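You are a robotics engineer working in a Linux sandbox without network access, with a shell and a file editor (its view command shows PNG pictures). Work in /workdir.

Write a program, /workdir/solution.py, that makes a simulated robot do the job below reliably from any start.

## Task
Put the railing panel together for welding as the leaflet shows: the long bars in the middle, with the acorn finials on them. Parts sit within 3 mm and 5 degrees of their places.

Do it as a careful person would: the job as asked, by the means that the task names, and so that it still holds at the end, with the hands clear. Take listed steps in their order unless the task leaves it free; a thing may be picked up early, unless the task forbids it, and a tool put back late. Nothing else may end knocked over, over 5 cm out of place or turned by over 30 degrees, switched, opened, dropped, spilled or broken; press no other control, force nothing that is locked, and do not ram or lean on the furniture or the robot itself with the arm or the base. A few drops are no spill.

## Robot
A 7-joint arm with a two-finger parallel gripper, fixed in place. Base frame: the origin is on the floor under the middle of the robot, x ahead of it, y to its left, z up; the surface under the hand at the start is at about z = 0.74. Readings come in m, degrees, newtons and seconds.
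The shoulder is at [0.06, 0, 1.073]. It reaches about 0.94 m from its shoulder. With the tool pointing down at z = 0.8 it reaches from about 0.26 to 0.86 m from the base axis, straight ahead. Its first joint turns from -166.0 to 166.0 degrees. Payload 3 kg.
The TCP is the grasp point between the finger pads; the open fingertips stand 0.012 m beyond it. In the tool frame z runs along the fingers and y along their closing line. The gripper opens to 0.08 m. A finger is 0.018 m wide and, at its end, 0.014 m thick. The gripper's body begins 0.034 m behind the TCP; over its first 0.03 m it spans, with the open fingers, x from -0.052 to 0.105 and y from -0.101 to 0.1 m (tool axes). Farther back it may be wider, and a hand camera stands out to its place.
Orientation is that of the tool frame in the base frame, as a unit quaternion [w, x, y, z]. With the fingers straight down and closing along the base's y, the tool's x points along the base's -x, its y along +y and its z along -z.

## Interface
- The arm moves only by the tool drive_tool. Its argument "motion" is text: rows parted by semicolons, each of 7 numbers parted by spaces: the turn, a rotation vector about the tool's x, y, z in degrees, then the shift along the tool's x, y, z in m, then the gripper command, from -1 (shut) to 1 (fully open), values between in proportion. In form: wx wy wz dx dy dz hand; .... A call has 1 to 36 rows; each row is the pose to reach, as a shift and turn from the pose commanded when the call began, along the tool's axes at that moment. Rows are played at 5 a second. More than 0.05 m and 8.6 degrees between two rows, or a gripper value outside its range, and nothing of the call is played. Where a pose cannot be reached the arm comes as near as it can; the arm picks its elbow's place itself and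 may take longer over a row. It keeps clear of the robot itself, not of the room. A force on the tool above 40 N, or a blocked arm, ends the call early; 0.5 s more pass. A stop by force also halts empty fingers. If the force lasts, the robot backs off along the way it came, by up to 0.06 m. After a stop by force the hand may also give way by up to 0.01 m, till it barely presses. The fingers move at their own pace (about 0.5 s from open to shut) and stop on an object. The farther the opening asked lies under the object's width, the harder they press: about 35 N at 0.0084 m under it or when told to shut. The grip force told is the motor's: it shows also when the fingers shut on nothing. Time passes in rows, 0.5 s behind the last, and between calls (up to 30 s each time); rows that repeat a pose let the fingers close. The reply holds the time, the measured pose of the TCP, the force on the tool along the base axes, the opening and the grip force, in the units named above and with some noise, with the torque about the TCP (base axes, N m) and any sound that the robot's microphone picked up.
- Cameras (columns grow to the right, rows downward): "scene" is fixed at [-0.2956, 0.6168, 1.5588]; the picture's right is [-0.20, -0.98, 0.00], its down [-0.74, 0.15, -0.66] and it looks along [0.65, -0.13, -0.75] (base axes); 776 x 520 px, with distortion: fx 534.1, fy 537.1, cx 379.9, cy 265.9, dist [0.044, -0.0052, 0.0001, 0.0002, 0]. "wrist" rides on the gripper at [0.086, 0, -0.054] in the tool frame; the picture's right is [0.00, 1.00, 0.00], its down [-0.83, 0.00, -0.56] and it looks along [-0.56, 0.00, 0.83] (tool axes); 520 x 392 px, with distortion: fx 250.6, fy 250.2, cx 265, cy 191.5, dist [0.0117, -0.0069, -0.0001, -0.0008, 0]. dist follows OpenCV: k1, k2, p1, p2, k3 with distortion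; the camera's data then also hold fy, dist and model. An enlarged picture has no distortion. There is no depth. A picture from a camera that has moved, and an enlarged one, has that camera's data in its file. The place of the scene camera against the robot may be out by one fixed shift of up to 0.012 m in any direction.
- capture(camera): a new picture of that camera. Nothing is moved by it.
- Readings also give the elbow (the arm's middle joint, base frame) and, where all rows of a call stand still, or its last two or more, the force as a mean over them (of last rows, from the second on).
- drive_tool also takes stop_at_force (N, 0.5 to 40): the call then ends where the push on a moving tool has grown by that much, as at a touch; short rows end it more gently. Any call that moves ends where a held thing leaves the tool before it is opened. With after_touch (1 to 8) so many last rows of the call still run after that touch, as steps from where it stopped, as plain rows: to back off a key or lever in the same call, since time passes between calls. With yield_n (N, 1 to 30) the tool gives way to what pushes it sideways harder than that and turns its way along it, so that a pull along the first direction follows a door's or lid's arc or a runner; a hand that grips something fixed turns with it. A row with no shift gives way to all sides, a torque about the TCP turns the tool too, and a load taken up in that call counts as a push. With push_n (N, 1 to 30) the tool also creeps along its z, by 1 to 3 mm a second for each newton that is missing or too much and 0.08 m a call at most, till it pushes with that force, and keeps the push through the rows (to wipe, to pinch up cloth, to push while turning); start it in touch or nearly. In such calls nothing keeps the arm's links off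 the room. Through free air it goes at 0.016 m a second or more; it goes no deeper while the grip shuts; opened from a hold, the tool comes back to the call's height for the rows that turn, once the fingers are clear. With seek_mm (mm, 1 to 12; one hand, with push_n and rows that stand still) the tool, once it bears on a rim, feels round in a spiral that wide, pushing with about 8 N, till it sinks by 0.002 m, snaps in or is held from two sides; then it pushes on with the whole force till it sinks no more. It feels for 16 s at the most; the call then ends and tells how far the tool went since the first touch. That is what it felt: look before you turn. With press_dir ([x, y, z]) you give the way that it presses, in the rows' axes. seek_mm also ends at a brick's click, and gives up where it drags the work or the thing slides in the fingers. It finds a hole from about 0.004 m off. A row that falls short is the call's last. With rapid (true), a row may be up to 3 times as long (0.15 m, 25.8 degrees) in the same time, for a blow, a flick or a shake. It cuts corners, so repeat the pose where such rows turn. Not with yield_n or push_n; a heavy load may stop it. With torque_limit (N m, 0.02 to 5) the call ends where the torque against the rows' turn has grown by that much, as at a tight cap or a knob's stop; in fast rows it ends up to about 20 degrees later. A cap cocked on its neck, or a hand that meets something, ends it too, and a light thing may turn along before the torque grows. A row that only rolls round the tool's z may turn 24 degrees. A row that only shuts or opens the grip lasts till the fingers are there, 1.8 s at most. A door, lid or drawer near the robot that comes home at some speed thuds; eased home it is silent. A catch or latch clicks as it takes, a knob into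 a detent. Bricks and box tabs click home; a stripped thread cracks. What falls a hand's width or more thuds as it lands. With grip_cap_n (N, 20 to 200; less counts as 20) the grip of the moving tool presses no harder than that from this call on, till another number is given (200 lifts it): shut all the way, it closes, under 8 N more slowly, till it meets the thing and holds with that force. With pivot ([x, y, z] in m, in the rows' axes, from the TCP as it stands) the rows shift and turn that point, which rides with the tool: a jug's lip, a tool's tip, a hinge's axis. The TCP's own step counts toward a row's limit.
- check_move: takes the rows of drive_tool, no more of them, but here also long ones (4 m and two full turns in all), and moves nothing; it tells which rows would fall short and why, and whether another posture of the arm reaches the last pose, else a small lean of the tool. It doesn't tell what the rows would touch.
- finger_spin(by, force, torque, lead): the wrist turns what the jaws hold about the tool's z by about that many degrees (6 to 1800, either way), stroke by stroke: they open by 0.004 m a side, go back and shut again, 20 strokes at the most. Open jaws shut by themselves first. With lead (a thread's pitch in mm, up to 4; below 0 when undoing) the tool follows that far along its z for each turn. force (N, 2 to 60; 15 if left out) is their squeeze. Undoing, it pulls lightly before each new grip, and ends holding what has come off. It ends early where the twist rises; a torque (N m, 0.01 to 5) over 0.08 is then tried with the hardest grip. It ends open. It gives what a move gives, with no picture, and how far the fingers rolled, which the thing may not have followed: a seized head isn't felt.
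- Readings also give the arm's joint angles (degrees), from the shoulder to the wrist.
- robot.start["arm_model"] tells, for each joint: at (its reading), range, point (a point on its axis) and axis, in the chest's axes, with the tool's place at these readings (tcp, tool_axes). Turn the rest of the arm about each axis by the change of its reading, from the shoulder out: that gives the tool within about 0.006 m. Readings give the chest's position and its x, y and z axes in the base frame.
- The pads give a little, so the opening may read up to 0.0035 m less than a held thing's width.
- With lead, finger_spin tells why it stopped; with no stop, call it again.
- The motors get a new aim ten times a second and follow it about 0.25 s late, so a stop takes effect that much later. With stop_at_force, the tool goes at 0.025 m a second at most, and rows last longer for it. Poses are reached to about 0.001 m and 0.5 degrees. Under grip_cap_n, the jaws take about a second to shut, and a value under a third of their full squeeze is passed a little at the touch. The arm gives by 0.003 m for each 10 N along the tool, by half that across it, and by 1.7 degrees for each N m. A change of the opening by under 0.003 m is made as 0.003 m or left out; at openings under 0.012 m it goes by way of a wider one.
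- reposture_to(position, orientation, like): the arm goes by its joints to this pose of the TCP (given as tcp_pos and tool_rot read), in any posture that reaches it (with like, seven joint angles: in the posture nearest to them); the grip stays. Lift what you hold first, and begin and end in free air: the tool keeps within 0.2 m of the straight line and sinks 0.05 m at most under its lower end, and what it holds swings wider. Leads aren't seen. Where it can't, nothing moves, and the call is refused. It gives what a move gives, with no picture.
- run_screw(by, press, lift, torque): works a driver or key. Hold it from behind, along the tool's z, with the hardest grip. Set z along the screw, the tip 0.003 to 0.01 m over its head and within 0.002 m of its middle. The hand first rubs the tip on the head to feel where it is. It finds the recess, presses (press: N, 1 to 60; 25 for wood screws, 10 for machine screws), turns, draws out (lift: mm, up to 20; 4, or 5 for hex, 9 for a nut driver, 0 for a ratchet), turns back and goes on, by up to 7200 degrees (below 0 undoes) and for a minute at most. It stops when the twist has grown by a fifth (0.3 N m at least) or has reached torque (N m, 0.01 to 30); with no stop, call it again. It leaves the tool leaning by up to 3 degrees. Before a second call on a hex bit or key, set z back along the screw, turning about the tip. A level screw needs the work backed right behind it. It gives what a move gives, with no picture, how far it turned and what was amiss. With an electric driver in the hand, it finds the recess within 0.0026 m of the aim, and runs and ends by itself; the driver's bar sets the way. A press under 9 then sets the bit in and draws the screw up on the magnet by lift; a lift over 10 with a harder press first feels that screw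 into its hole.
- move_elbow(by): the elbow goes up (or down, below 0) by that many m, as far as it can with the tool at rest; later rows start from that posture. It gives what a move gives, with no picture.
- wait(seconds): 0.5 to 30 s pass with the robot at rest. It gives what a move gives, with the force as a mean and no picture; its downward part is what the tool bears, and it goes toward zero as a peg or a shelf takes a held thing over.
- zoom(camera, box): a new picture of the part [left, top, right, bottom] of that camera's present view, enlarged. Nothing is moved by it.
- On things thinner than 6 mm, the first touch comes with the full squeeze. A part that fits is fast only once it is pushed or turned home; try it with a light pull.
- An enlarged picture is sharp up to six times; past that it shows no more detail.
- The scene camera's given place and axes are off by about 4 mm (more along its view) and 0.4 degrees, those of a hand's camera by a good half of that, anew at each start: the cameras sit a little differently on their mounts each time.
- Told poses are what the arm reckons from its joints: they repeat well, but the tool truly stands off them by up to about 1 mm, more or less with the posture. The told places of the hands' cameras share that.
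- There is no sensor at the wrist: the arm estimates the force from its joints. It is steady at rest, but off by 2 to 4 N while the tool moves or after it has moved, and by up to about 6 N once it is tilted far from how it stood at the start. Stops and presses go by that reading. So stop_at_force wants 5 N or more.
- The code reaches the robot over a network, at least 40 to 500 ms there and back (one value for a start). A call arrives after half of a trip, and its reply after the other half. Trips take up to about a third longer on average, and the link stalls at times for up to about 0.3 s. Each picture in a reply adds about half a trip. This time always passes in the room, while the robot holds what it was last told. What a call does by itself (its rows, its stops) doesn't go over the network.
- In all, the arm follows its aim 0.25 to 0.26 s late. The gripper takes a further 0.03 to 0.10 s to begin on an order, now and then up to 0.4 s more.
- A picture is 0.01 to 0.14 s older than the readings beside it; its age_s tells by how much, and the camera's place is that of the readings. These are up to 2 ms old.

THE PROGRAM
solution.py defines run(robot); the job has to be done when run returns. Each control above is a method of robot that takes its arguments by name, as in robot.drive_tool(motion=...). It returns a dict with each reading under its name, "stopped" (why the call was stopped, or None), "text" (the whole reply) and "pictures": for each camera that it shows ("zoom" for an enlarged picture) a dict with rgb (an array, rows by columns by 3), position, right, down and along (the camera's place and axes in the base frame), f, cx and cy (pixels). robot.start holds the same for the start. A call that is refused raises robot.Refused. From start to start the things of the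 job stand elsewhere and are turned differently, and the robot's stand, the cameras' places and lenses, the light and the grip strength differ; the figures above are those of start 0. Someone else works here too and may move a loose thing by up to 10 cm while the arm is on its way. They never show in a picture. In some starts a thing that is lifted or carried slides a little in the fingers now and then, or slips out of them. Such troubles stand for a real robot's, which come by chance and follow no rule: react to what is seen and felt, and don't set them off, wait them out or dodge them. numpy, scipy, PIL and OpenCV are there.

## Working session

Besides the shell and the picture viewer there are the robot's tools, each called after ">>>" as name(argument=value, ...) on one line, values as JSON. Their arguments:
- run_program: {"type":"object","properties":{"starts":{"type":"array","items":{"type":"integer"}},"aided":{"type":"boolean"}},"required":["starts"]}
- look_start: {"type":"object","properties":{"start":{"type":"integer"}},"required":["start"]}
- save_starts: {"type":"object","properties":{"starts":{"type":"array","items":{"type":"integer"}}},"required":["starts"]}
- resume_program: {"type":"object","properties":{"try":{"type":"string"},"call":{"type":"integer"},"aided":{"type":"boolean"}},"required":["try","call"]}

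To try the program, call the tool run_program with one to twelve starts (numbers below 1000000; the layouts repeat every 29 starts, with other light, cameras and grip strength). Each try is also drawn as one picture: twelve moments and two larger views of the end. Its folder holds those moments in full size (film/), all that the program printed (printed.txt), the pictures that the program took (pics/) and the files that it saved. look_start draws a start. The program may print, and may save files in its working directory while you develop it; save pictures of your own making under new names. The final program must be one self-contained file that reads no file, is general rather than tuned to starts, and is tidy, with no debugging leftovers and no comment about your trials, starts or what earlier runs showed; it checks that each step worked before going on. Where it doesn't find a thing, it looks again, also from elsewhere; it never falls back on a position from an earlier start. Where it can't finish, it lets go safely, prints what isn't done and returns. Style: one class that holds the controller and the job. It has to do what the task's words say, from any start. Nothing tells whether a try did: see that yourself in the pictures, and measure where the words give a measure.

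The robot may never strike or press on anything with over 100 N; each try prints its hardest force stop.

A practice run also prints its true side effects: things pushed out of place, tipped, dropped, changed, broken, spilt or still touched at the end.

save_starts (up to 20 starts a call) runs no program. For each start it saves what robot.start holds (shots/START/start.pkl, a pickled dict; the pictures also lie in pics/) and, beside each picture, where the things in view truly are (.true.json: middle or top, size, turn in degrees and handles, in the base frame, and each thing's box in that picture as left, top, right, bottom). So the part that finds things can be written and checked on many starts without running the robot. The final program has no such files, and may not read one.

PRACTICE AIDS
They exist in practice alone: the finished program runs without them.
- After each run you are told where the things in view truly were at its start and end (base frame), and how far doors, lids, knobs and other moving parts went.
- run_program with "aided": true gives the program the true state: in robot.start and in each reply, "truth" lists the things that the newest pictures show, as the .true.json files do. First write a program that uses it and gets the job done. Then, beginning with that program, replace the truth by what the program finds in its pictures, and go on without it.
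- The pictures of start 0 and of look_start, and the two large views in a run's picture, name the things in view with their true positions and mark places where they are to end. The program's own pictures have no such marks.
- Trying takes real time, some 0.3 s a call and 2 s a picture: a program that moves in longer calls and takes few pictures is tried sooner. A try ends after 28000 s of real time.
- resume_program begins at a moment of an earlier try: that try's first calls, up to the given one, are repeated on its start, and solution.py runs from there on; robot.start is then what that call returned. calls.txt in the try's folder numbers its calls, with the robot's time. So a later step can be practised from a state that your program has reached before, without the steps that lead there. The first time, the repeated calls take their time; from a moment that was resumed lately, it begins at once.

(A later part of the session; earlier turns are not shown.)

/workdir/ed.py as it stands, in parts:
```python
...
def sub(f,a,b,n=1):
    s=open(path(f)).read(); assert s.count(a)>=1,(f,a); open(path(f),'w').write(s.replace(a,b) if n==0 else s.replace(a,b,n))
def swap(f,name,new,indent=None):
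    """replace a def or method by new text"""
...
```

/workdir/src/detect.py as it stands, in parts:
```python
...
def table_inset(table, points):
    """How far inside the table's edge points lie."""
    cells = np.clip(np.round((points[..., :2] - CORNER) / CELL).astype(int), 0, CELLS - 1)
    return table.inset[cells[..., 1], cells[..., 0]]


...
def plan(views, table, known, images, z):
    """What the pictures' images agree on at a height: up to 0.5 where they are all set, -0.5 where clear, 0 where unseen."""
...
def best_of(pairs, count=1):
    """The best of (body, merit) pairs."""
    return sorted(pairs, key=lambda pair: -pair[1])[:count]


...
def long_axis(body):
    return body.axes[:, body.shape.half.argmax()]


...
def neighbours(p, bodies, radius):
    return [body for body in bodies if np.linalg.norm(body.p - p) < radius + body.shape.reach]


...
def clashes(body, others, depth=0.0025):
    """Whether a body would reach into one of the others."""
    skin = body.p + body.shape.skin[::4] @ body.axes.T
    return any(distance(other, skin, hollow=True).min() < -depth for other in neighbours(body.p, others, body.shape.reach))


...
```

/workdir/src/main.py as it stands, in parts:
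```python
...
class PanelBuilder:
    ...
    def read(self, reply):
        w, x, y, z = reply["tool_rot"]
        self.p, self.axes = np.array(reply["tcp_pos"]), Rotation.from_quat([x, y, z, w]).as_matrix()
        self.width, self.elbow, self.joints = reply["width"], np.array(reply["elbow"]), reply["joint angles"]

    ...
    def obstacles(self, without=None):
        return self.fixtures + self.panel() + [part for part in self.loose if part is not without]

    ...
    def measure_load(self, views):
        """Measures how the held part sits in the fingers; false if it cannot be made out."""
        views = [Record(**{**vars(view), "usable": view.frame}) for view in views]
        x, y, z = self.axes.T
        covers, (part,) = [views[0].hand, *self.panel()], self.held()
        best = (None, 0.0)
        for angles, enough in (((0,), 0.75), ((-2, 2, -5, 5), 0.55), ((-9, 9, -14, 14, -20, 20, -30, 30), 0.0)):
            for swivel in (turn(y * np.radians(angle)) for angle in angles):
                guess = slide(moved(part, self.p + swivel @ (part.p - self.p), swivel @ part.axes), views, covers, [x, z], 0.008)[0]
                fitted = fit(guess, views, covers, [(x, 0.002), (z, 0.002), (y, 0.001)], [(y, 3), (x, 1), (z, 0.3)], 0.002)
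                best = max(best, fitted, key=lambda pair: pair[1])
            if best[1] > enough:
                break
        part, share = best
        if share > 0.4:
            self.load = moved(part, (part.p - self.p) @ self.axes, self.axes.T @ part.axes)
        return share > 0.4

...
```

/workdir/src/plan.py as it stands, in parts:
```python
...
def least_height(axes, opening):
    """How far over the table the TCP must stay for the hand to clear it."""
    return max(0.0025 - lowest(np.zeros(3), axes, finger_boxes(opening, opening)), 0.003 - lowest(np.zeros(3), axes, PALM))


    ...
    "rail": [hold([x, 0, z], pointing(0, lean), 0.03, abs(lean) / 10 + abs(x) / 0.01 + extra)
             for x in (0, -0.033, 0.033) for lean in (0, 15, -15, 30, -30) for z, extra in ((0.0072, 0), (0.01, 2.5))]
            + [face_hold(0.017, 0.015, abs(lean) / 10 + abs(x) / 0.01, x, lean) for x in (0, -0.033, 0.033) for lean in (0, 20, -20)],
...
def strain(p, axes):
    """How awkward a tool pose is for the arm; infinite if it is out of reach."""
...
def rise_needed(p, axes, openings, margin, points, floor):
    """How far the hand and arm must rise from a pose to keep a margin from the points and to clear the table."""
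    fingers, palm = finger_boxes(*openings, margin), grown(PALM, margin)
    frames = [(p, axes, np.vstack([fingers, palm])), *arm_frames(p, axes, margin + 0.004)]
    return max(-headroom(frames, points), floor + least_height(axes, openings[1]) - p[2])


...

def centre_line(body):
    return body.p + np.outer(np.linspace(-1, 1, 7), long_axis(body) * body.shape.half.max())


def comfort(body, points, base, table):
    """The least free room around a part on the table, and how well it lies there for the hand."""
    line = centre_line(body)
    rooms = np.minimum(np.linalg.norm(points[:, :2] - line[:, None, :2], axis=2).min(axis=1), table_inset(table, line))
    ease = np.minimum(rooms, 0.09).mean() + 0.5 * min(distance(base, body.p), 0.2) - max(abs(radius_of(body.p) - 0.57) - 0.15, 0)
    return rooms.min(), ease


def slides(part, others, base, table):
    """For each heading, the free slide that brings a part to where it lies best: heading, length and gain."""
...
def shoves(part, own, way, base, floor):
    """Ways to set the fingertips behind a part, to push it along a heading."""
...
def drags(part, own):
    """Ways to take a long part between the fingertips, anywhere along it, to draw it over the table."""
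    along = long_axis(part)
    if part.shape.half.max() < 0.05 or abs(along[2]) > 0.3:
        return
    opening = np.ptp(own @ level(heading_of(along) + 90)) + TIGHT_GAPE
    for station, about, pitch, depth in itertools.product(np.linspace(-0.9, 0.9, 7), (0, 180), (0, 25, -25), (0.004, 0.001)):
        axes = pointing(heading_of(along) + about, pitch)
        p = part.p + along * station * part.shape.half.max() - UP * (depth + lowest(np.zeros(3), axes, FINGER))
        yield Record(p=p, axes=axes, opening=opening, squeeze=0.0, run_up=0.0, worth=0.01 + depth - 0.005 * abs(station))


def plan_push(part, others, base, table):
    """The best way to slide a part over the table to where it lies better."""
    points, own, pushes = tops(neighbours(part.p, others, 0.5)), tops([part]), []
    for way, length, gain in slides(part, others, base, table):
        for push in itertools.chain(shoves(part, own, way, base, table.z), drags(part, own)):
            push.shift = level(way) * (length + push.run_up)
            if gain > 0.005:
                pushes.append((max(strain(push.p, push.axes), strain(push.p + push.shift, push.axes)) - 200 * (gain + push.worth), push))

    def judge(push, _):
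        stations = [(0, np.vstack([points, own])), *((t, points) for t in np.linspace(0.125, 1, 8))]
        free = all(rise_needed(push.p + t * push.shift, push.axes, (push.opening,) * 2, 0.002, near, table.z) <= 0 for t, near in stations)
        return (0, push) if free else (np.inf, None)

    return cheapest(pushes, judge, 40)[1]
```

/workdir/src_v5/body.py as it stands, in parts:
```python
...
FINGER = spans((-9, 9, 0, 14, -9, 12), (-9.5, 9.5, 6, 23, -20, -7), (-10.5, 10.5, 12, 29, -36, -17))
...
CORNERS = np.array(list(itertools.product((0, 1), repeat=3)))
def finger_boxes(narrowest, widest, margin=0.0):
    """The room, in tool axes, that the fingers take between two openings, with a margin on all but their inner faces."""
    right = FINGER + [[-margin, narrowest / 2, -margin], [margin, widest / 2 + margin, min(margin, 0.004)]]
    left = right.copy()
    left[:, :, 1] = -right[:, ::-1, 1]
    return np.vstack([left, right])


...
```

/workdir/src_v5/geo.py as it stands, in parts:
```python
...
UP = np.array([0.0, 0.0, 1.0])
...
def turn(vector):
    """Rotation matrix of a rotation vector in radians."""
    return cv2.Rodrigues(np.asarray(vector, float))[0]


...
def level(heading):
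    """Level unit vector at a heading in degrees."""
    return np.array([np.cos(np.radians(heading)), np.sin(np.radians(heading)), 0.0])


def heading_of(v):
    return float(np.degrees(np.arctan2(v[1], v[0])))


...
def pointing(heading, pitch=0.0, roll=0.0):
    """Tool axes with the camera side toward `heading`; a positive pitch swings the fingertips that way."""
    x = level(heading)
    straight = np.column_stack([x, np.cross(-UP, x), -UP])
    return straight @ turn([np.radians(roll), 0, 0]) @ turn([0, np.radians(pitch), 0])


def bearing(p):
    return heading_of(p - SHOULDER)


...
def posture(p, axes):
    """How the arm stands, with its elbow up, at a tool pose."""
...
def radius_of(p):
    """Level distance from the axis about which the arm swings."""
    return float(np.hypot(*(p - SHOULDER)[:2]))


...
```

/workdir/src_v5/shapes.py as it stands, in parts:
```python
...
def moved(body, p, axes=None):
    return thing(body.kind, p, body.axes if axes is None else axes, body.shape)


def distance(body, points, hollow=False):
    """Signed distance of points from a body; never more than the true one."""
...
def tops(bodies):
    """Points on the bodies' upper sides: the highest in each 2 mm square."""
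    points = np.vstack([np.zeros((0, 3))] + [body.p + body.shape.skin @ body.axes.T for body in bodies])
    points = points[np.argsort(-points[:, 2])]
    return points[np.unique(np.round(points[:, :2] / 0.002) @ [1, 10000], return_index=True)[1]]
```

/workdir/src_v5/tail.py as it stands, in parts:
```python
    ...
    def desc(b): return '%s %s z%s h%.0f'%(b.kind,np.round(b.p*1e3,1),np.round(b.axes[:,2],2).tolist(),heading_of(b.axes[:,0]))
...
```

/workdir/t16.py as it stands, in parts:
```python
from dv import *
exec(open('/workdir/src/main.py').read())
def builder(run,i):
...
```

View /workdir/v/a.png

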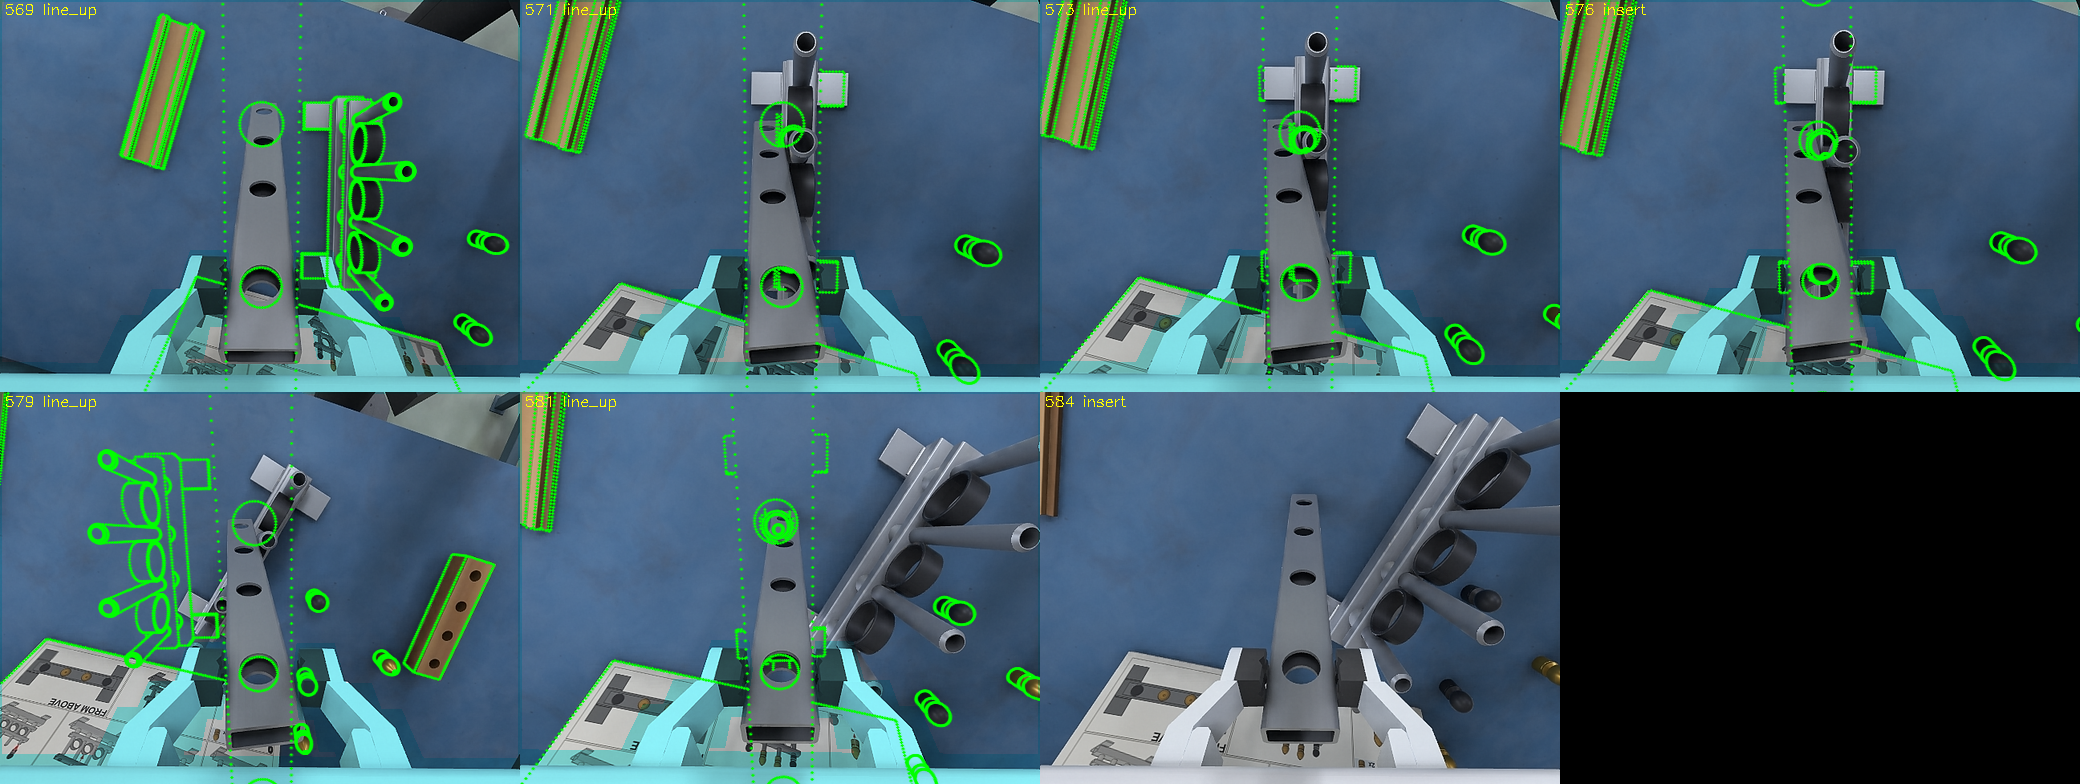

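```bash
cd /workdir && python - <<'E'
import glob,re
rows=[]
for f in sorted(glob.glob('runs/01[0-9]_start*/out.txt')):
    L=open(f).read().split('\n')
    for i,l in enumerate(L):
        if ' pick rail' in l:
            m=re.search(r'att \[(.*?)\] grip \[(.*?)\]',l)
            h=re.search(r' h(-?\d+) att',l)
            att=[float(x) for x in m.group(1).split()];g=[float(x) for x in m.group(2).split()]
            nxt=''
            for k in L[i+1:i+7]:
                if 'load' in k or 'Setback' in k: nxt=k;break
            skew=(att[0]-float(h.group(1))+90)%180-90
            rows.append((tuple(g),att[1],round(skew),att[2],f[5:-8],re.sub(' +',' ',nxt)[:90]))
for r in sorted(rows):
    if r[0]!=(0,0,7.2) or abs(r[1])>1 or abs(r[2])>3: print(r)
print(len(rows))
import numpy as np
sh=[float(r[5].split()[-1]) for r in rows if 'load' in r[5]]
print(np.round(sorted(sh),2))
E
```

```text
((-33.0, 0.0, 7.2), 0.0, 0, -0.0, '011_start42', '[351 675s] load [0.1 0.5 0.3] [ 0.1 -0.4 0. ] True 0.76')
((-33.0, 0.0, 7.2), 0.0, 0, -0.0, '019_start100', 'Setback: the rail is not where it was.')
((-33.0, 0.0, 10.0), -15.0, 0, -0.0, '011_start37', '[566 1104s] load [0.2 0.3 3. ] [ 0. -3.9 -0. ] True 0.81')
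((-33.0, 0.0, 10.0), 0.0, 0, -0.0, '012_start64', 'Setback: the rail slipped out of the fingers.')
((-33.0, 0.0, 10.0), 15.0, 0, -0.0, '011_start39', '[277 579s] load [-1.1 -0.3 2. ] [ 0.3 -2.5 -0.1] True 0.73')
((-33.0, 0.0, 10.0), 15.0, 0, -0.0, '011_start43', '[417 818s] load [-0.1 -0.6 -1.6] [-0. 0.7 0. ] True 0.69')
((-33.0, 0.0, 10.0), 15.0, 0, -0.0, '012_start60', 'Setback: the rail slipped out of the fingers.')
((-33.0, 0.0, 10.0), 15.0, 0, -0.0, '012_start60', '[617 1289s] load [ 0.7 0.2 -1.1] [ 0.3 0.8 -0.1] True 0.76')
((-33.0, 0.0, 10.0), 15.0, 0, -0.0, '012_start65', '[487 970s] load [-1.9 0.4 1.9] [-0. -2.5 0. ] True 0.76')
((-33.0, 0.0, 10.0), 15.0, 0, -0.0, '014_start11', '')
((-33.0, 0.0, 10.0), 15.0, 0, -0.0, '016_start94', '[442 856s] load [-1. -0.4 1.1] [ 0.1 -1.9 -0.1] True 0.7')
((-33.0, 0.0, 10.0), 30.0, -18, -0.0, '012_start60', '[536 1134s] load [-0.1 0.2 6.6] [ 0.4 -8.6 -0.1] True 0.68')
((-33.0, 0.0, 10.0), 30.0, -18, -0.0, '019_start89', '[571 1139s] load [-5.2 -1. 5.7] [ 0.5 2.2 -0.1] True 0.46')
((-33.0, 0.0, 10.0), 30.0, 0, -0.0, '010_start36', 'Setback: the rail slipped out of the fingers.')
((-33.0, 17.0, 0.0), -0.0, 0, -0.0, '015_start11', '[271 647s] load [-2.7 -0.4 0.7] [-0.1 0.5 -0. ] True 0.73')
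((0.0, 0.0, 6.5), 0.0, 0, -0.0, '010_start30', '[379 746s] load [-0.1 -0. 0.5] [-0.2 -0.3 -0.2] True 0.82')
((0.0, 0.0, 6.5), 0.0, 0, -0.0, '010_start31', '[96 173s] load [-0.1 -0.6 -0.1] [-0.3 -0.3 0.1] True 0.81')
((0.0, 0.0, 6.5), 0.0, 0, -0.0, '010_start32', 'Setback: the rail slipped out of the fingers.')
((0.0, 0.0, 6.5), 0.0, 0, -0.0, '010_start33', 'Setback: the rail slipped out of the fingers.')
((0.0, 0.0, 6.5), 0.0, 0, -0.0, '010_start33', '[571 1606s] load [0.3 0.1 0.1] [-0. -0.5 -0.1] True 0.78')
((0.0, 0.0, 6.5), 0.0, 0, -0.0, '010_start33', '[685 1861s] load [-0.8 -0.1 -0.1] [-0.2 -0.6 -0. ] True 0.85')
((0.0, 0.0, 6.5), 0.0, 0, -0.0, '010_start34', 'Setback: the rail slipped out of the fingers.')
((0.0, 0.0, 6.5), 0.0, 0, -0.0, '010_start34', '[290 530s] load [ 0.3 -0.2 4.5] [ 0. -0.1 -0.1] True 0.91')
((0.0, 0.0, 6.5), 0.0, 0, -0.0, '010_start34', '[401 774s] load [-0.2 -0.2 0. ] [ 0.1 -0.3 -0.1] True 0.82')
((0.0, 0.0, 6.5), 0.0, 0, -0.0, '010_start35', '[134 278s] load [ 1.2 -0. 0.1] [-0. -0. 0.] True 0.8')
((0.0, 0.0, 6.5), 0.0, 0, -0.0, '010_start36', '[401 759s] load [-0.7 0. 0.9] [-0.1 -0.9 0.3] True 0.7')
((0.0, 0.0, 7.2), 0.0, -18, -0.0, '016_start99', '[395 795s] load [ 2.2 -0.4 -0. ] [-0.6 -0.5 0.4] True 0.84')
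((0.0, 0.0, 7.2), 17.9, 2, 3.9, '012_start64', '[967 2301s] load [-0.3 -0. 0.3] [ 0.2 -1. 0. ] True 0.65')
((0.0, 0.0, 10.0), -15.0, 0, -0.0, '010_start35', '[94 181s] load [0.7 0.1 0.2] [ 0.1 -0.1 0.1] True 0.98')
((0.0, 0.0, 10.0), 0.0, 0, -0.0, '010_start32', 'Setback: the rail slipped out of the fingers.')
((0.0, 0.0, 10.0), 0.0, 0, -0.0, '012_start64', '[1033 2441s] load [-0.5 -0.1 0.2] [-0.1 -0.5 -0.1] True 0.76')
((0.0, 0.0, 10.0), 0.0, 0, -0.0, '012_start64', '[289 648s] load [-0.1 -0.2 -0.1] [-0. -0.7 -0. ] True 0.76')
((0.0, 0.0, 10.0), 0.0, 0, -0.0, '012_start70', '[415 841s] load [ 0.3 -0.7 0.1] [-0.2 -0.4 0.3] True 0.87')
((0.0, 0.0, 10.0), 0.0, 0, -0.0, '016_start99', '[314 644s] load [ 0.2 -0.3 0.5] [-0. -0.1 0. ] True 0.89')
((0.0, 0.0, 10.0), 15.0, 0, -0.0, '010_start35', '[266 568s] load [ 0.2 -0. -0.1] [-0.2 -0.7 0.1] True 0.82')
((0.0, 0.0, 10.0), 15.0, 0, -0.0, '010_start35', '[372 822s] load [0.2 0.5 0.6] [-0.2 -1.2 0. ] True 0.85')
((0.0, 0.0, 10.0), 15.0, 0, -0.0, '012_start64', '[273 617s] load [ 0.7 -0. 1.1] [-0.2 -0.8 0. ] True 0.74')
((0.0, 0.0, 10.0), 15.0, 0, -0.0, '012_start65', 'Setback: the rail slipped out of the fingers.')
((0.0, 0.0, 10.0), 15.0, 0, -0.0, '015_start11', '')
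((0.0, 0.0, 10.0), 15.0, 0, -0.0, '015_start11', '')
((0.0, 0.0, 10.0), 15.0, 0, -0.0, '015_start11', '')
((0.0, 0.0, 10.0), 15.0, 0, -0.0, '016_start94', '[104 214s] load [ 0. -0.3 -0.3] [ 0.1 -1.2 -0. ] True 0.74')
((33.0, 0.0, 7.2), 0.0, 0, -0.0, '011_start37', '[104 195s] load [-0.4 0. 2.3] [ 0.1 1.1 -0. ] True 0.89')
((33.0, 0.0, 7.2), 0.0, 0, -0.0, '011_start40', 'Setback: something new lies next to the rail.')
((33.0, 0.0, 7.2), 0.0, 0, -0.0, '011_start40', 'Setback: something new lies next to the rail.')
((33.0, 0.0, 7.2), 0.0, 0, -0.0, '011_start40', 'Setback: something new lies next to the rail.')
((33.0, 0.0, 7.2), 0.0, 0, -0.0, '011_start40', 'Setback: something new lies next to the rail.')
((33.0, 0.0, 7.2), 0.0, 0, -0.0, '011_start40', '[550 1147s] load [ 0.2 -0.1 -0.4] [-0.1 -0.3 0.1] True 0.83')
((33.0, 0.0, 7.2), 0.0, 0, -0.0, '012_start69', 'Setback: the rail slipped out of the fingers.')
((33.0, 0.0, 7.2), 0.0, 0, -0.0, '016_start88', '[389 884s] load [-0.7 -0.3 -0.1] [-0.2 -0.1 -0.1] True 0.81')
((33.0, 0.0, 7.2), 0.0, 0, -0.0, '016_start98', '[287 516s] load [ 0.1 -0.1 -0.2] [ 0.2 -0.1 -0.2] True 0.84')
((33.0, 0.0, 7.2), 0.0, 0, -0.0, '019_start27', '[373 701s] load [ 0.2 -0.2 -0. ] [ 0. -0.3 0.1] True 0.84')
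((33.0, 0.0, 7.2), 0.0, 0, -0.0, '019_start95', '[102 202s] load [ 0.5 0.2 -0.3] [ 0.2 -0.4 -0.1] True 0.83')
((33.0, 0.0, 10.0), -15.0, 0, -0.0, '011_start39', '[403 846s] load [ 0.2 0.4 -0. ] [ 0.1 -0.2 0. ] True 0.75')
((33.0, 0.0, 10.0), -15.0, 0, -0.0, '015_start11', '')
((33.0, 0.0, 10.0), -15.0, 0, -0.0, '015_start11', '')
((33.0, 0.0, 10.0), 0.0, 0, -0.0, '010_start32', '[525 1759s] load [-0.4 -0. 0.1] [-0.3 -0.1 0. ] True 0.81')
((33.0, 17.0, 0.0), -20.0, 0, 0.0, '015_start11', '[234 556s] load [ 0. -0.1 -0.1] [-0.3 0.2 -0.1] True 0.87')
((33.0, 17.0, 0.0), 0.0, 0, 0.0, '019_start89', '[630 1296s] load [-8.6 -0.1 0.6] [-0.3 -5.1 0.3] True 0.75')
106
[0.46 0.65 0.68 0.69 0.7  0.7  0.7  0.73 0.73 0.73 0.74 0.74 0.75 0.75
 0.75 0.75 0.75 0.75 0.76 0.76 0.76 0.76 0.76 0.76 0.77 0.77 0.77 0.77
 0.77 0.77 0.78 0.78 0.79 0.8  0.8  0.81 0.81 0.81 0.81 0.81 0.81 0.81
 0.82 0.82 0.82 0.82 0.82 0.83 0.83 0.83 0.83 0.84 0.84 0.84 0.84 0.84
 0.84 0.85 0.85 0.85 0.85 0.86 0.87 0.87 0.87 0.88 0.88 0.88 0.89 0.89
 0.89 0.89 0.9  0.9  0.91 0.93 0.98]
```

```bash
cd /workdir && python - <<'E'
import glob,re,collections,numpy as np
S=collections.defaultdict(list)
for f in sorted(glob.glob('runs/01[1-9]_start*/out.txt')):
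    kind=None
    for l in open(f).read().split('\n'):
        m=re.search(r' pick (.*?) \[',l)
        if m: kind=m.group(1)
        if re.search(r'\]\s+load ',l):
            S[kind].append((float(l.split()[-1]),f[5:-8],re.sub(' +',' ',l)[:90]))
for k,v in S.items():
    v.sort();print(k,len(v),np.percentile([a[0] for a in v],[5,10,50,90]).round(2))
    for a in v[:6]:
        if a[0]<.62: print('    ',a)
E
```

```text
rail 155 [0.66 0.7  0.78 0.88]
     (0.43, '019_start89', '[581 1161s] load [0.6 0.3 1.9] [ 0.4 2.5 -0.1] True 0.43')
     (0.44, '019_start89', '[584 1167s] load [ 1.4 0.5 -0.3] [-0.5 -3.2 0.1] True 0.44')
     (0.46, '019_start89', '[571 1139s] load [-5.2 -1. 5.7] [ 0.5 2.2 -0.1] True 0.46')
     (0.48, '019_start89', '[573 1144s] load [-6.3 -0.4 5.2] [ 1. -1.4 -0.2] True 0.48')
     (0.5, '019_start89', '[576 1151s] load [ 7.9 -0.8 -6.9] [ 0.8 6.3 -0.2] True 0.5')
long bar 60 [0.75 0.76 0.81 0.84]
short bar 72 [0.74 0.76 0.81 0.84]
     (0.58, '012_start70', '[234 493s] load [-34.3 -0.4 17.5] [ -0.1 -30.6 0. ] True 0.58')
sleeve 174 [0.69 0.71 0.76 0.82]
     (0.59, '012_start62', '[307 647s] load [-3.3 -1.1 2.6] [ 0.3 -0.1 0. ] True 0.59')
     (0.6, '019_start26', '[200 411s] load [0.9 0.1 0.1] [ 0. -0.5 -0. ] True 0.6')
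ring 215 [0.74 0.79 0.87 0.93]
     (0.58, '011_start37', '[475 925s] load [ 1.2 -0.2 0.7] [ 0.3 -0.7 -0.1] True 0.58')
ball finial 47 [0.67 0.69 0.76 0.86]
acorn finial 49 [0.68 0.69 0.76 0.84]
```

```bash
cd /workdir && cat t18.py t20.py t22.py && cat > t47.py <<'E'
from t22 import *
B=builder('019_start26',430)
part=[p for p in B.loose if p.kind=='rail'][0];print(desc(part),radius_of(part.p),bearing(part.p))
for b in B.obstacles(): print('  ',desc(b))
oth=B.obstacles(without=part);pts=tops(oth)
for x in (-.1,-.033,0,.033,.1):
  for about in (0,180):
    for roll in (0,13,-13,20,-20,28,-28):
        ax=pointing(heading_of(part.axes[:,0])+about,0,roll);p=part.p+part.axes@[x,0,.0072]
        a=posture(p,ax)
        if a.stretch<.75: print(x,about,roll,'stretch %.3f spin %.0f bend %.0f twist %.0f'%(a.stretch,a.spin,a.bend,a.twist),'strain %.1f'%strain(p,ax),'rise %.1f'%(1e3*rise_needed(p,ax,(.037,.037),.0015,pts,B.floor)),'table %.1f'%(1e3*(B.floor+least_height(ax,.037)-p[2])))
E
python t47.py
```

```text
from t16 import *
def trial(B,part):
    place=[p for p in B.open_places() if p.kind==part.kind][0];t=time.time()
    print(desc(part),'direct',mdesc(*B.plan_for([part],place,B.obstacles())))
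    for goal in B.resting_places(part):
        if B.plan_for([goal.body],place,B.obstacles(without=part))[1]:
            c,m=plan_move([part],goal,B.obstacles(),B.floor)
            if m: print('   restage',desc(goal.body),mdesc(c,m));break
    r=plan_push(part,B.obstacles(without=part),B.base,B.table)
    print('   push',r and (r.p*1e3,attitude(r.axes),r.shift*1e3,r.opening,r.squeeze),round(time.time()-t))
if __name__=='__main__':
    B=builder('010_start33',772)
    for part in [p for p in B.loose if p.kind=='ball finial']: trial(B,part)
    B=builder('010_start36',540)
    for part in [p for p in B.loose if p.kind=='rail']: trial(B,part)
exec(open('vt.py').read())
import sys,json
def world(st):
    T=json.load(open(f'shots/{st}/pics/000_scene.true.json'))['things'];T=[from_truth(t) for t in T if t['name'] in NAMES]
    base=[t for t in T if t.kind=='base'][0];bars=[t for t in T if 'bar' in t.kind]
    return base,[t for t in T if t is not base and 'bar' not in t.kind]
if __name__=='__main__':
  for st in map(int,sys.argv[1:]):
    base,loose=world(st);fix=[base];print('start',st,'rel %.0f'%((heading_of(base.axes[:,0])-bearing(base.p))%180))
    for s in SLOTS:
        seat=thing(s.kind,base.p+base.axes@s.centre,base.axes@s.axes)
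        goal=Record(body=seat,fall=max(s.fall-.004,0),care=s.care)
        c=[b for b in loose if b.kind==s.kind]
        if c and s.kind in('ring',):
            t=time.time()
            cost,m=plan_move(c,goal,fix+loose,.74);b=m.part if m else c[0]
            print('  %-7s rho %.2f cost %.1f t %.1f'%(s.kind,radius_of(b.p),cost,time.time()-t),*((attitude(m.pick[1]).round(),'tw %.0f'%posture(*m.pick[:2]).twist,(attitude(m.release.axes)-[heading_of(base.axes[:,0]),0,0]).round(),'tw %.0f'%posture(m.release.p,m.release.axes).twist,'m',m.release.margin,'rise %.3f'%m.release.rise,m.grip.p*1e3) if m else ()))
            loose=[o for o in loose if o is not b]
        elif c: loose=[o for o in loose if o is not c[0]]
        fix.append(seat)
from t16 import *
def mapimg(B,extra=()):
    im=np.zeros((CELLS,CELLS,3),np.uint8);im[B.table.inset>0]=(90,60,30);im[B.table.inset>0.03]=(140,90,40)
    for b in B.obstacles()+list(extra):
        P=b.p+b.shape.skin@b.axes.T;c=np.round((P[:,:2]-CORNER)/CELL).astype(int).clip(0,CELLS-1)
        im[c[:,1],c[:,0]]=(0,255,255) if b.kind in HOLDS else (0,0,255) if b.kind=='unknown' else (255,255,255)
    cv2.circle(im,(400,400),4,(0,255,0),-1)
    return cv2.resize(im[250:750,330:780][::-1],None,fx=1.5,fy=1.5,interpolation=cv2.INTER_NEAREST)
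if __name__=='__main__':
    B=builder('010_start33',772);B2=builder('010_start36',540)
    mont([mapimg(B),mapimg(B2)],'v/a.png',2)
    for part in [p for p in B.loose if p.kind=='ball finial']:
        oth=B.obstacles(without=part);pts=tops(oth);print(desc(part))
        for g in HOLDS[part.kind][-12:]:
            o=(gape(g.width),)*2;res=[]
            for axes in alike(part):
              for skew,_ in SKEWS:
                A=axes@g.axes@skew;p=part.p+axes@g.p
                if abs((axes@g.axes)[2,1])<0.15 and strain(p,A)<np.inf:
                    res.append((round(rise_needed(p,A,o,0.003,pts,B.floor)*1e3,1),round(rise_needed(p,A,o,0.003,pts[:0],B.floor)*1e3,1),attitude(A).round().tolist(),bool(clear_of(part,p,A,o))))
            print('   ',sorted(res)[:2])
rail [867.7 136.8 747.3] z[0.0, 0.0, 1.0] h102 0.8191802159369186 9.611291442032144
   leaflet [708.9 456.8 739.8] z[0.31, 0.33, 0.89] h-43
   tray [736.   85.2 739.8] z[0.0, 0.0, 1.0] h45
   rack [214.2 647.5 739.8] z[0.0, 0.0, 1.0] h45
   unknown [ 99.  903.  754.8] z[0.0, 0.0, 1.0] h0
   base [497.8 424.  739.4] z[0.0, 0.0, 1.0] h51
   long bar [476.8 398.5 837.4] z[0.0, 0.0, 1.0] h51
   long bar [518.7 449.6 837.4] z[0.0, 0.0, 1.0] h51
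   short bar [435.  347.5 823.4] z[0.0, 0.0, 1.0] h51
   short bar [560.5 500.6 823.4] z[0.0, 0.0, 1.0] h51
   sleeve [435.  347.5 787.9] z[0.0, 0.0, 1.0] h51
   sleeve [476.8 398.5 787.9] z[0.0, 0.0, 1.0] h51
   sleeve [518.7 449.6 787.9] z[0.0, 0.0, 1.0] h51
   sleeve [560.5 500.6 787.9] z[0.0, 0.0, 1.0] h51
   rail [497.8 424.  807.9] z[0.0, 0.0, 1.0] h51
   ring [497.8 424.  839.4] z[0.77, -0.63, 0.0] h51
   ring [455.9 373.  839.4] z[0.77, -0.63, 0.0] h51
   rail [867.7 136.8 747.3] z[0.0, 0.0, 1.0] h102
   ball finial [376.5 487.4 763.3] z[0.0, 0.0, 1.0] h0
   ball finial [354.8 581.2 763.3] z[0.0, 0.0, 1.0] h0
   acorn finial [364.4 674.3 764.3] z[0.0, 0.0, 1.0] h0
   acorn finial [291.2 450.9 764.3] z[0.0, 0.0, 1.0] h0
-0.1 0 0 stretch 0.750 spin 126 bend 69 twist 0 strain inf rise -0.2 table -0.2
-0.1 0 -13 stretch 0.711 spin 123 bend 46 twist 3 strain inf rise 6.8 table 6.8
-0.1 0 -20 stretch 0.694 spin 121 bend 32 twist 6 strain 5.2 rise 10.2 table 10.2
-0.1 0 -28 stretch 0.680 spin 114 bend 18 twist 14 strain 8.0 rise 13.7 table 13.7
-0.1 180 0 stretch 0.750 spin -54 bend 69 twist 0 strain inf rise -0.2 table -0.2
-0.1 180 13 stretch 0.711 spin -57 bend 46 twist 3 strain inf rise 6.8 table 6.8
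-0.1 180 20 stretch 0.694 spin -59 bend 32 twist 6 strain 4.9 rise 10.2 table 10.2
-0.1 180 28 stretch 0.680 spin -66 bend 18 twist 14 strain 7.8 rise 13.7 table 13.7
-0.033 0 0 stretch 0.742 spin 130 bend 69 twist 0 strain inf rise -0.2 table -0.2
-0.033 0 -13 stretch 0.702 spin 129 bend 42 twist 2 strain 4.1 rise 6.8 table 6.8
-0.033 0 -20 stretch 0.686 spin 127 bend 29 twist 3 strain 5.0 rise 10.2 table 10.2
-0.033 0 -28 stretch 0.671 spin 123 bend 16 twist 8 strain 8.3 rise 18.4 table 13.7
-0.033 180 0 stretch 0.742 spin -50 bend 69 twist 0 strain inf rise -0.2 table -0.2
-0.033 180 13 stretch 0.702 spin -51 bend 42 twist 2 strain 3.8 rise 6.8 table 6.8
-0.033 180 20 stretch 0.686 spin -53 bend 29 twist 3 strain 4.7 rise 10.2 table 10.2
-0.033 180 28 stretch 0.671 spin -57 bend 16 twist 8 strain 8.0 rise 18.4 table 13.7
0 0 0 stretch 0.740 spin 133 bend 69 twist 0 strain inf rise 2.8 table -0.2
0 0 -13 stretch 0.700 spin 132 bend 42 twist 1 strain 4.0 rise 9.7 table 6.8
0 0 -20 stretch 0.683 spin 131 bend 28 twist 2 strain 5.1 rise 11.4 table 10.2
0 0 -28 stretch 0.668 spin 129 bend 15 twist 4 strain 8.4 rise 17.8 table 13.7
0 180 0 stretch 0.740 spin -47 bend 69 twist 0 strain inf rise 2.8 table -0.2
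0 180 13 stretch 0.700 spin -48 bend 42 twist 1 strain 3.6 rise 9.7 table 6.8
0 180 20 stretch 0.683 spin -49 bend 28 twist 2 strain 4.7 rise 11.4 table 10.2
0 180 28 stretch 0.668 spin -51 bend 15 twist 4 strain 8.0 rise 17.8 table 13.7
0.033 0 0 stretch 0.739 spin 135 bend 69 twist 0 strain inf rise -0.2 table -0.2
0.033 0 -13 stretch 0.700 spin 135 bend 41 twist 0 strain 4.0 rise 6.8 table 6.8
0.033 0 -20 stretch 0.683 spin 135 bend 28 twist 0 strain 5.2 rise 10.2 table 10.2
0.033 0 -28 stretch 0.667 spin 135 bend 15 twist 0 strain 8.4 rise 18.4 table 13.7
0.033 180 0 stretch 0.739 spin -45 bend 69 twist 0 strain inf rise -0.2 table -0.2
0.033 180 13 stretch 0.700 spin -45 bend 41 twist 0 strain 3.5 rise 6.8 table 6.8
0.033 180 20 stretch 0.683 spin -45 bend 28 twist 0 strain 4.7 rise 10.2 table 10.2
0.033 180 28 stretch 0.667 spin -45 bend 15 twist 0 strain 8.0 rise 18.4 table 13.7
0.1 0 0 stretch 0.741 spin 140 bend 69 twist 0 strain inf rise -0.2 table -0.2
0.1 0 -13 stretch 0.702 spin 141 bend 42 twist 2 strain 4.3 rise 6.8 table 6.8
0.1 0 -20 stretch 0.685 spin 142 bend 29 twist 3 strain 5.2 rise 10.2 table 10.2
0.1 0 -28 stretch 0.670 spin 146 bend 15 twist 7 strain 8.6 rise 13.7 table 13.7
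0.1 180 0 stretch 0.741 spin -40 bend 69 twist 0 strain inf rise -0.2 table -0.2
0.1 180 13 stretch 0.702 spin -39 bend 42 twist 2 strain 3.7 rise 6.8 table 6.8
0.1 180 20 stretch 0.685 spin -38 bend 29 twist 3 strain 4.7 rise 10.2 table 10.2
0.1 180 28 stretch 0.670 spin -34 bend 15 twist 7 strain 8.0 rise 13.7 table 13.7
```

```bash
cd /workdir && python - <<'E'
import glob,re,numpy as np
seen={}
for f in sorted(glob.glob('runs/01[1-9]_start*/out.txt')):
    st=int(re.search(r'start(\d+)',f).group(1));lay=st%29
    if lay in seen: continue
    T=open(f).read().split('\n')
    rails=[];line=None
    for i,l in enumerate(T):
        if 'lying rail rail' in l and len(rails)<2:
            m=re.search(r'rail \[(.*?)\].* h(-?\d+)',l);p=[float(x) for x in m.group(1).split()];h=float(m.group(2))
            rails.append('r%.0f rel%.0f'%(np.hypot(p[0]-60,p[1]),(h-np.degrees(np.arctan2(p[1],p[0]-60)))%180))
        if ' survey ' in l:
            m=re.search(r'base \[(.*?)\].* h(-?\d+)',l);p=[float(x) for x in m.group(1).split()];h=float(m.group(2))
            b='base r%.0f rel%.0f'%(np.hypot(p[0]-60,p[1]),(h-np.degrees(np.arctan2(p[1],p[0]-60)))%180)
            R={}
            for it in T[i+1].split(';'):
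                w=it.split()
                if len(w)>=3: R.setdefault(w[0][:5],[]).append(np.hypot(float(w[-2])-60,float(w[-1])))
            seen[lay]=(st,b,rails,{k:(round(min(v)),round(max(v))) for k,v in R.items() if k!='rail'});break
for k in sorted(seen): print(k,*seen[k])
E
ls shots; ls runs | tr '\n' ' ' | cut -c1-1500
```

```text
0 0 base r583 rel100 ['r668 rel28', 'r791 rel113'] {'short': (644, 731), 'long': (687, 774), 'acorn': (820, 821), 'ball': (689, 762), 'sleev': (556, 806), 'ring': (468, 632)}
1 88 base r525 rel139 ['r808 rel12', 'r611 rel38'] {'short': (576, 664), 'long': (619, 709), 'ring': (521, 740), 'acorn': (730, 749), 'ball': (774, 855), 'sleev': (458, 694)}
2 60 base r583 rel38 ['r606 rel46', 'r609 rel33'] {'short': (506, 596), 'long': (551, 642), 'ring': (764, 870), 'sleev': (397, 727), 'acorn': (644, 803), 'ball': (569, 692)}
3 3 base r554 rel98 ['r674 rel35', 'r718 rel123'] {'short': (619, 708), 'long': (664, 754), 'sleev': (458, 709), 'ball': (734, 804), 'acorn': (583, 643), 'ring': (454, 841)}
4 62 base r480 rel90 ['r666 rel42', 'r681 rel68'] {'short': (575, 663), 'long': (619, 709), 'acorn': (687, 748), 'ball': (693, 718), 'sleev': (417, 680), 'ring': (487, 622)}
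5 92 base r478 rel72 ['r586 rel3', 'r539 rel3'] {'short': (629, 703), 'long': (666, 743), 'ball': (648, 735), 'sleev': (531, 764), 'acorn': (629, 712), 'ring': (369, 801)}
6 64 base r543 rel109 ['r387 rel84', 'r687 rel20'] {'short': (603, 686), 'long': (644, 731), 'ring': (695, 849), 'acorn': (641, 678), 'sleev': (458, 763), 'ball': (584, 812)}
7 65 base r460 rel23 ['r569 rel30', 'r640 rel44'] {'short': (507, 597), 'long': (551, 643), 'acorn': (617, 687), 'ball': (640, 720), 'sleev': (337, 634), 'ring': (596, 831)}
8 37 base r651 rel24 ['r716 rel25', 'r728 rel47'] {'short': (596, 688), 'long': (642, 735), 'ring': (648, 867), 'ball': (684, 825), 'acorn': (561, 753), 'sleev': (470, 761)}
9 38 base r454 rel37 ['r625 rel31', 'r571 rel48'] {'short': (495, 583), 'long': (539, 629), 'ring': (470, 879), 'acorn': (506, 642), 'sleev': (338, 604), 'ball': (572, 706)}
10 39 base r513 rel7 ['r823 rel52', 'r646 rel12'] {'short': (666, 743), 'long': (703, 783), 'ball': (682, 685), 'acorn': (724, 735), 'sleev': (536, 570), 'ring': (770, 770)}
11 40 base r478 rel97 ['r578 rel28', 'r579 rel47'] {'short': (522, 607), 'long': (564, 651)}
12 70 base r516 rel79 ['r613 rel38', 'r749 rel113'] {'short': (563, 645), 'long': (604, 688), 'ring': (338, 564), 'sleev': (361, 799), 'ball': (594, 674), 'acorn': (708, 756)}
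13 42 base r417 rel107 ['r568 rel41', 'r598 rel125'] {'long': (542, 627), 'short': (502, 583), 'ball': (500, 663), 'acorn': (547, 690), 'sleev': (288, 528), 'ring': (424, 745)}
14 43 base r407 rel54 ['r473 rel37', 'r667 rel108'] {'short': (516, 593), 'long': (554, 634), 'ball': (518, 583), 'acorn': (427, 573), 'sleev': (379, 507), 'ring': (467, 731)}
25 25 base r554 rel174 ['r763 rel7', 'r616 rel24'] {'short': (645, 731), 'long': (687, 774), 'ring': (569, 802), 'acorn': (700, 763), 'ball': (829, 850), 'sleev': (544, 638)}
26 26 base r610 rel7 ['r662 rel1', 'r819 rel92'] {'short': (603, 686), 'long': (644, 730), 'ring': (415, 615), 'ball': (581, 652), 'acorn': (507, 739), 'sleev': (415, 736)}
27 27 base r450 rel115 ['r526 rel35', 'r570 rel45'] {'short': (453, 539), 'long': (496, 584), 'ring': (297, 729), 'ball': (572, 716), 'sleev': (288, 656), 'acorn': (528, 647)}
28 28 base r449 rel79 ['r608 rel11', 'r671 rel32'] {'short': (533, 619), 'long': (576, 663), 'ring': (410, 827), 'ball': (638, 699), 'acorn': (633, 654), 'sleev': (318, 768)}
0
1
10
11
12
13
14
2
3
4
5
6
7
8
9
002_start0 003_start0 004_start14 005_start14 006_start14 007_start0 007_start1 007_start10 007_start13 007_start3 007_start6 007_start7 007_start9 008_start0 008_start1 008_start3 009_start0 009_start1 009_start2 009_start3 009_start4 009_start5 010_start29 010_start30 010_start31 010_start32 010_start33 010_start34 010_start35 010_start36 011_start37 011_start38 011_start39 011_start40 011_start42 011_start43 012_start60 012_start62 012_start64 012_start65 012_start69 012_start70 013_start0 013_start3 014_start11 014_start13 015_start11 015_start13 016_start88 016_start91 016_start94 016_start96 016_start98 016_start99 017_start96 017_start99 018_start96 018_start99 019_start100 019_start25 019_start26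 019_start27 019_start28 019_start89 019_start92 019_start95 
```

```bash
cd /workdir && cp -r src src_v6 && cat ed.py && python - <<'E'
from ed import *
P='src/plan.py';M='src/main.py'
sub(P,'''             for x in (0, -0.033, 0.033) for lean in (0, 15, -15, 30, -30) for z, extra in ((0.0072, 0), (0.01, 2.5))]''',
'''             for x, lean in [*itertools.product((0, -0.033, 0.033), (0, 15, -15)), (0, 30), (0, -30)]
             for z, extra in ((0.0072, 0), (0.01, 2.5))]''')
swap(P,'comfort','''def comfort(body, points, base, table):
    """The least free room around a part on the table, and how well it lies there for the hand."""
    line = centre_line(body)
    rooms = np.minimum(np.linalg.norm(points[:, :2] - line[:, None, :2], axis=2).min(axis=1), table_inset(table, line))
    ease = np.minimum(rooms, 0.09).mean() + 0.5 * min(distance(base, body.p), 0.2) - max(abs(radius_of(body.p) - 0.57) - 0.15, 0)
    if is_long(body):
        ease -= 2 * max(radius_of(body.p) - 0.1 * abs(long_axis(body) @ level(bearing(body.p))) - 0.73, 0)
    return rooms.min(), ease
''')
sub(P,'''def centre_line(body):''','''def is_long(body):
    return body.shape.half.max() > 0.05


def centre_line(body):''')
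swap(P,'slides','''def pushed(part, lever, shift):
    """A part after a push on it at a lever from its middle; pushed off its middle, it swings about a point near its other end."""
    if not lever.any():
        return moved(part, part.p + shift)
    swing = turn(UP * np.radians(heading_of(2 * lever + shift) - heading_of(lever)))
    return moved(part, part.p - lever + swing @ lever, swing @ part.axes)


def slides(part, others, base, table):
    """For each heading and lever, the free slide that brings a part to where it lies best: those two, its length and its gain."""
    points, along = tops(neighbours(part.p, others, 0.5)), heading_of(long_axis(part))
    present = comfort(part, points, base, table)[1]
    least_inset = min(table_inset(table, centre_line(part)).min() - 0.006, 0.03)
    straight = [(along + way, np.zeros(3), 0.2) for way in np.arange(0, 360, 22.5)]
    swings = [(along + way, level(along) * end * part.shape.half.max(), 0.75 * part.shape.half.max())
              for way in (90, -90) for end in (0.7, -0.7) if is_long(part)]
    for way, lever, farthest in straight + swings:
        gains = []
        for length in np.linspace(0.1, 1, 10) * farthest:
            body = pushed(part, lever, length * level(way))
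            if clashes(body, others) or table_inset(table, centre_line(body)).min() < least_inset:
                break
            gains.append((length, comfort(body, points, base, table)[1] - present - 0.15 * length))
        for length, gain in best_of(gains):
            yield way, lever, length, gain
''')
swap(P,'shoves','''def shoves(part, own, way, lever, base, floor):
    """Ways to set the fingertips behind a part, at a lever from its middle, to push it along a heading."""
    ahead = level(way)
    slant = abs(ahead @ long_axis(part))
    if is_long(part) and 0.2 < slant < 0.95:
        return
    broadside = is_long(part) and slant < 0.5 and not lever.any()
    rear = part.p + lever + ahead * ((own - part.p) @ ahead).min()
    headings = np.append(way + np.arange(0, 360, 90), heading_of(base.axes[:, 1]) + np.array([0, 180]))
    for heading, pitch in itertools.product(headings, (0, 20, -20, 40, -40, 52)):
        axes, opening = pointing(heading, pitch), 0.05 * (broadside and abs(ahead @ level(heading)) > 0.99)
        tips = finger_boxes(opening, opening)[::len(FINGER), CORNERS, range(3)].reshape(-1, 3) @ axes.T
        p = rear - ahead * ((tips @ ahead).max() + 0.008)
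        p[2] = floor + 0.003 - tips[:, 2].min()
        yield Record(p=p, axes=axes, opening=opening, squeeze=opening, run_up=0.008, worth=0.0)
''')
sub(P,'if part.shape.half.max() < 0.05 or abs(along[2]) > 0.3:','if not is_long(part) or abs(along[2]) > 0.3:')
sub(P,'''    for way, length, gain in slides(part, others, base, table):
        for push in itertools.chain(shoves(part, own, way, base, table.z), drags(part, own)):
            push.shift = level(way) * (length + push.run_up)
''','''    for way, lever, length, gain in slides(part, others, base, table):
        for push in itertools.chain(shoves(part, own, way, lever, base, table.z), () if lever.any() else drags(part, own)):
            push.shift, push.lever = level(way) * (length + push.run_up), lever
''')
sub(M,'''        for angles, enough in (((0,), 0.75), ((-2, 2, -5, 5), 0.55), ((-9, 9, -14, 14, -20, 20, -30, 30), 0.0)):
            for swivel in (turn(y * np.radians(angle)) for angle in angles):''','''        for angles, enough in (((0,), 0.75), ((2, 5), 0.58), ((9, 14, 20, 30), 0.58), (range(36, 91, 6), 0.0)):
            for swivel in (turn(y * np.radians(way * angle)) for angle in angles for way in {1, -np.sign(angle) or 1}):''')
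E
grep -n "swivel" src/main.py
```

```text
import re
def path(f): return '/workdir/src/'+f+('' if f.endswith('.py') else '.py')
def sub(f,a,b,n=1):
    s=open(path(f)).read(); assert s.count(a)>=1,(f,a); open(path(f),'w').write(s.replace(a,b) if n==0 else s.replace(a,b,n))
def swap(f,name,new,indent=None):
    """replace a def or method by new text"""
    s=open(path(f)).read()
    indent='    ' if '\n    def '+name+'(' in s and '\ndef '+name+'(' not in s else ''
    a=s.index('\n'+indent+'def '+name+'(')+1
    m=re.search(r'\n\n'+(indent+r'(def |# )' if indent else r'\n\S'),s[a:])
    b=a+m.start()+1 if m else len(s)
    if not new: b+=1 if indent else 2
    open(path(f),'w').write(s[:a]+new.lstrip('\n')+s[b:])
345:            for swivel in (turn(y * np.radians(angle)) for angle in angles):
346:                guess = slide(moved(part, self.p + swivel @ (part.p - self.p), swivel @ part.axes), views, covers, [x, z], 0.008)[0]Traceback (most recent call last):
  File "<stdin>", line 3, in <module>
  File "/workdir/ed.py", line 4, in sub
    s=open(path(f)).read(); assert s.count(a)>=1,(f,a); open(path(f),'w').write(s.replace(a,b) if n==0 else s.replace(a,b,n))
      ~~~~^^^^^^^^^
FileNotFoundError: [Errno 2] No such file or directory: '/workdir/src/src/plan.py'
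```

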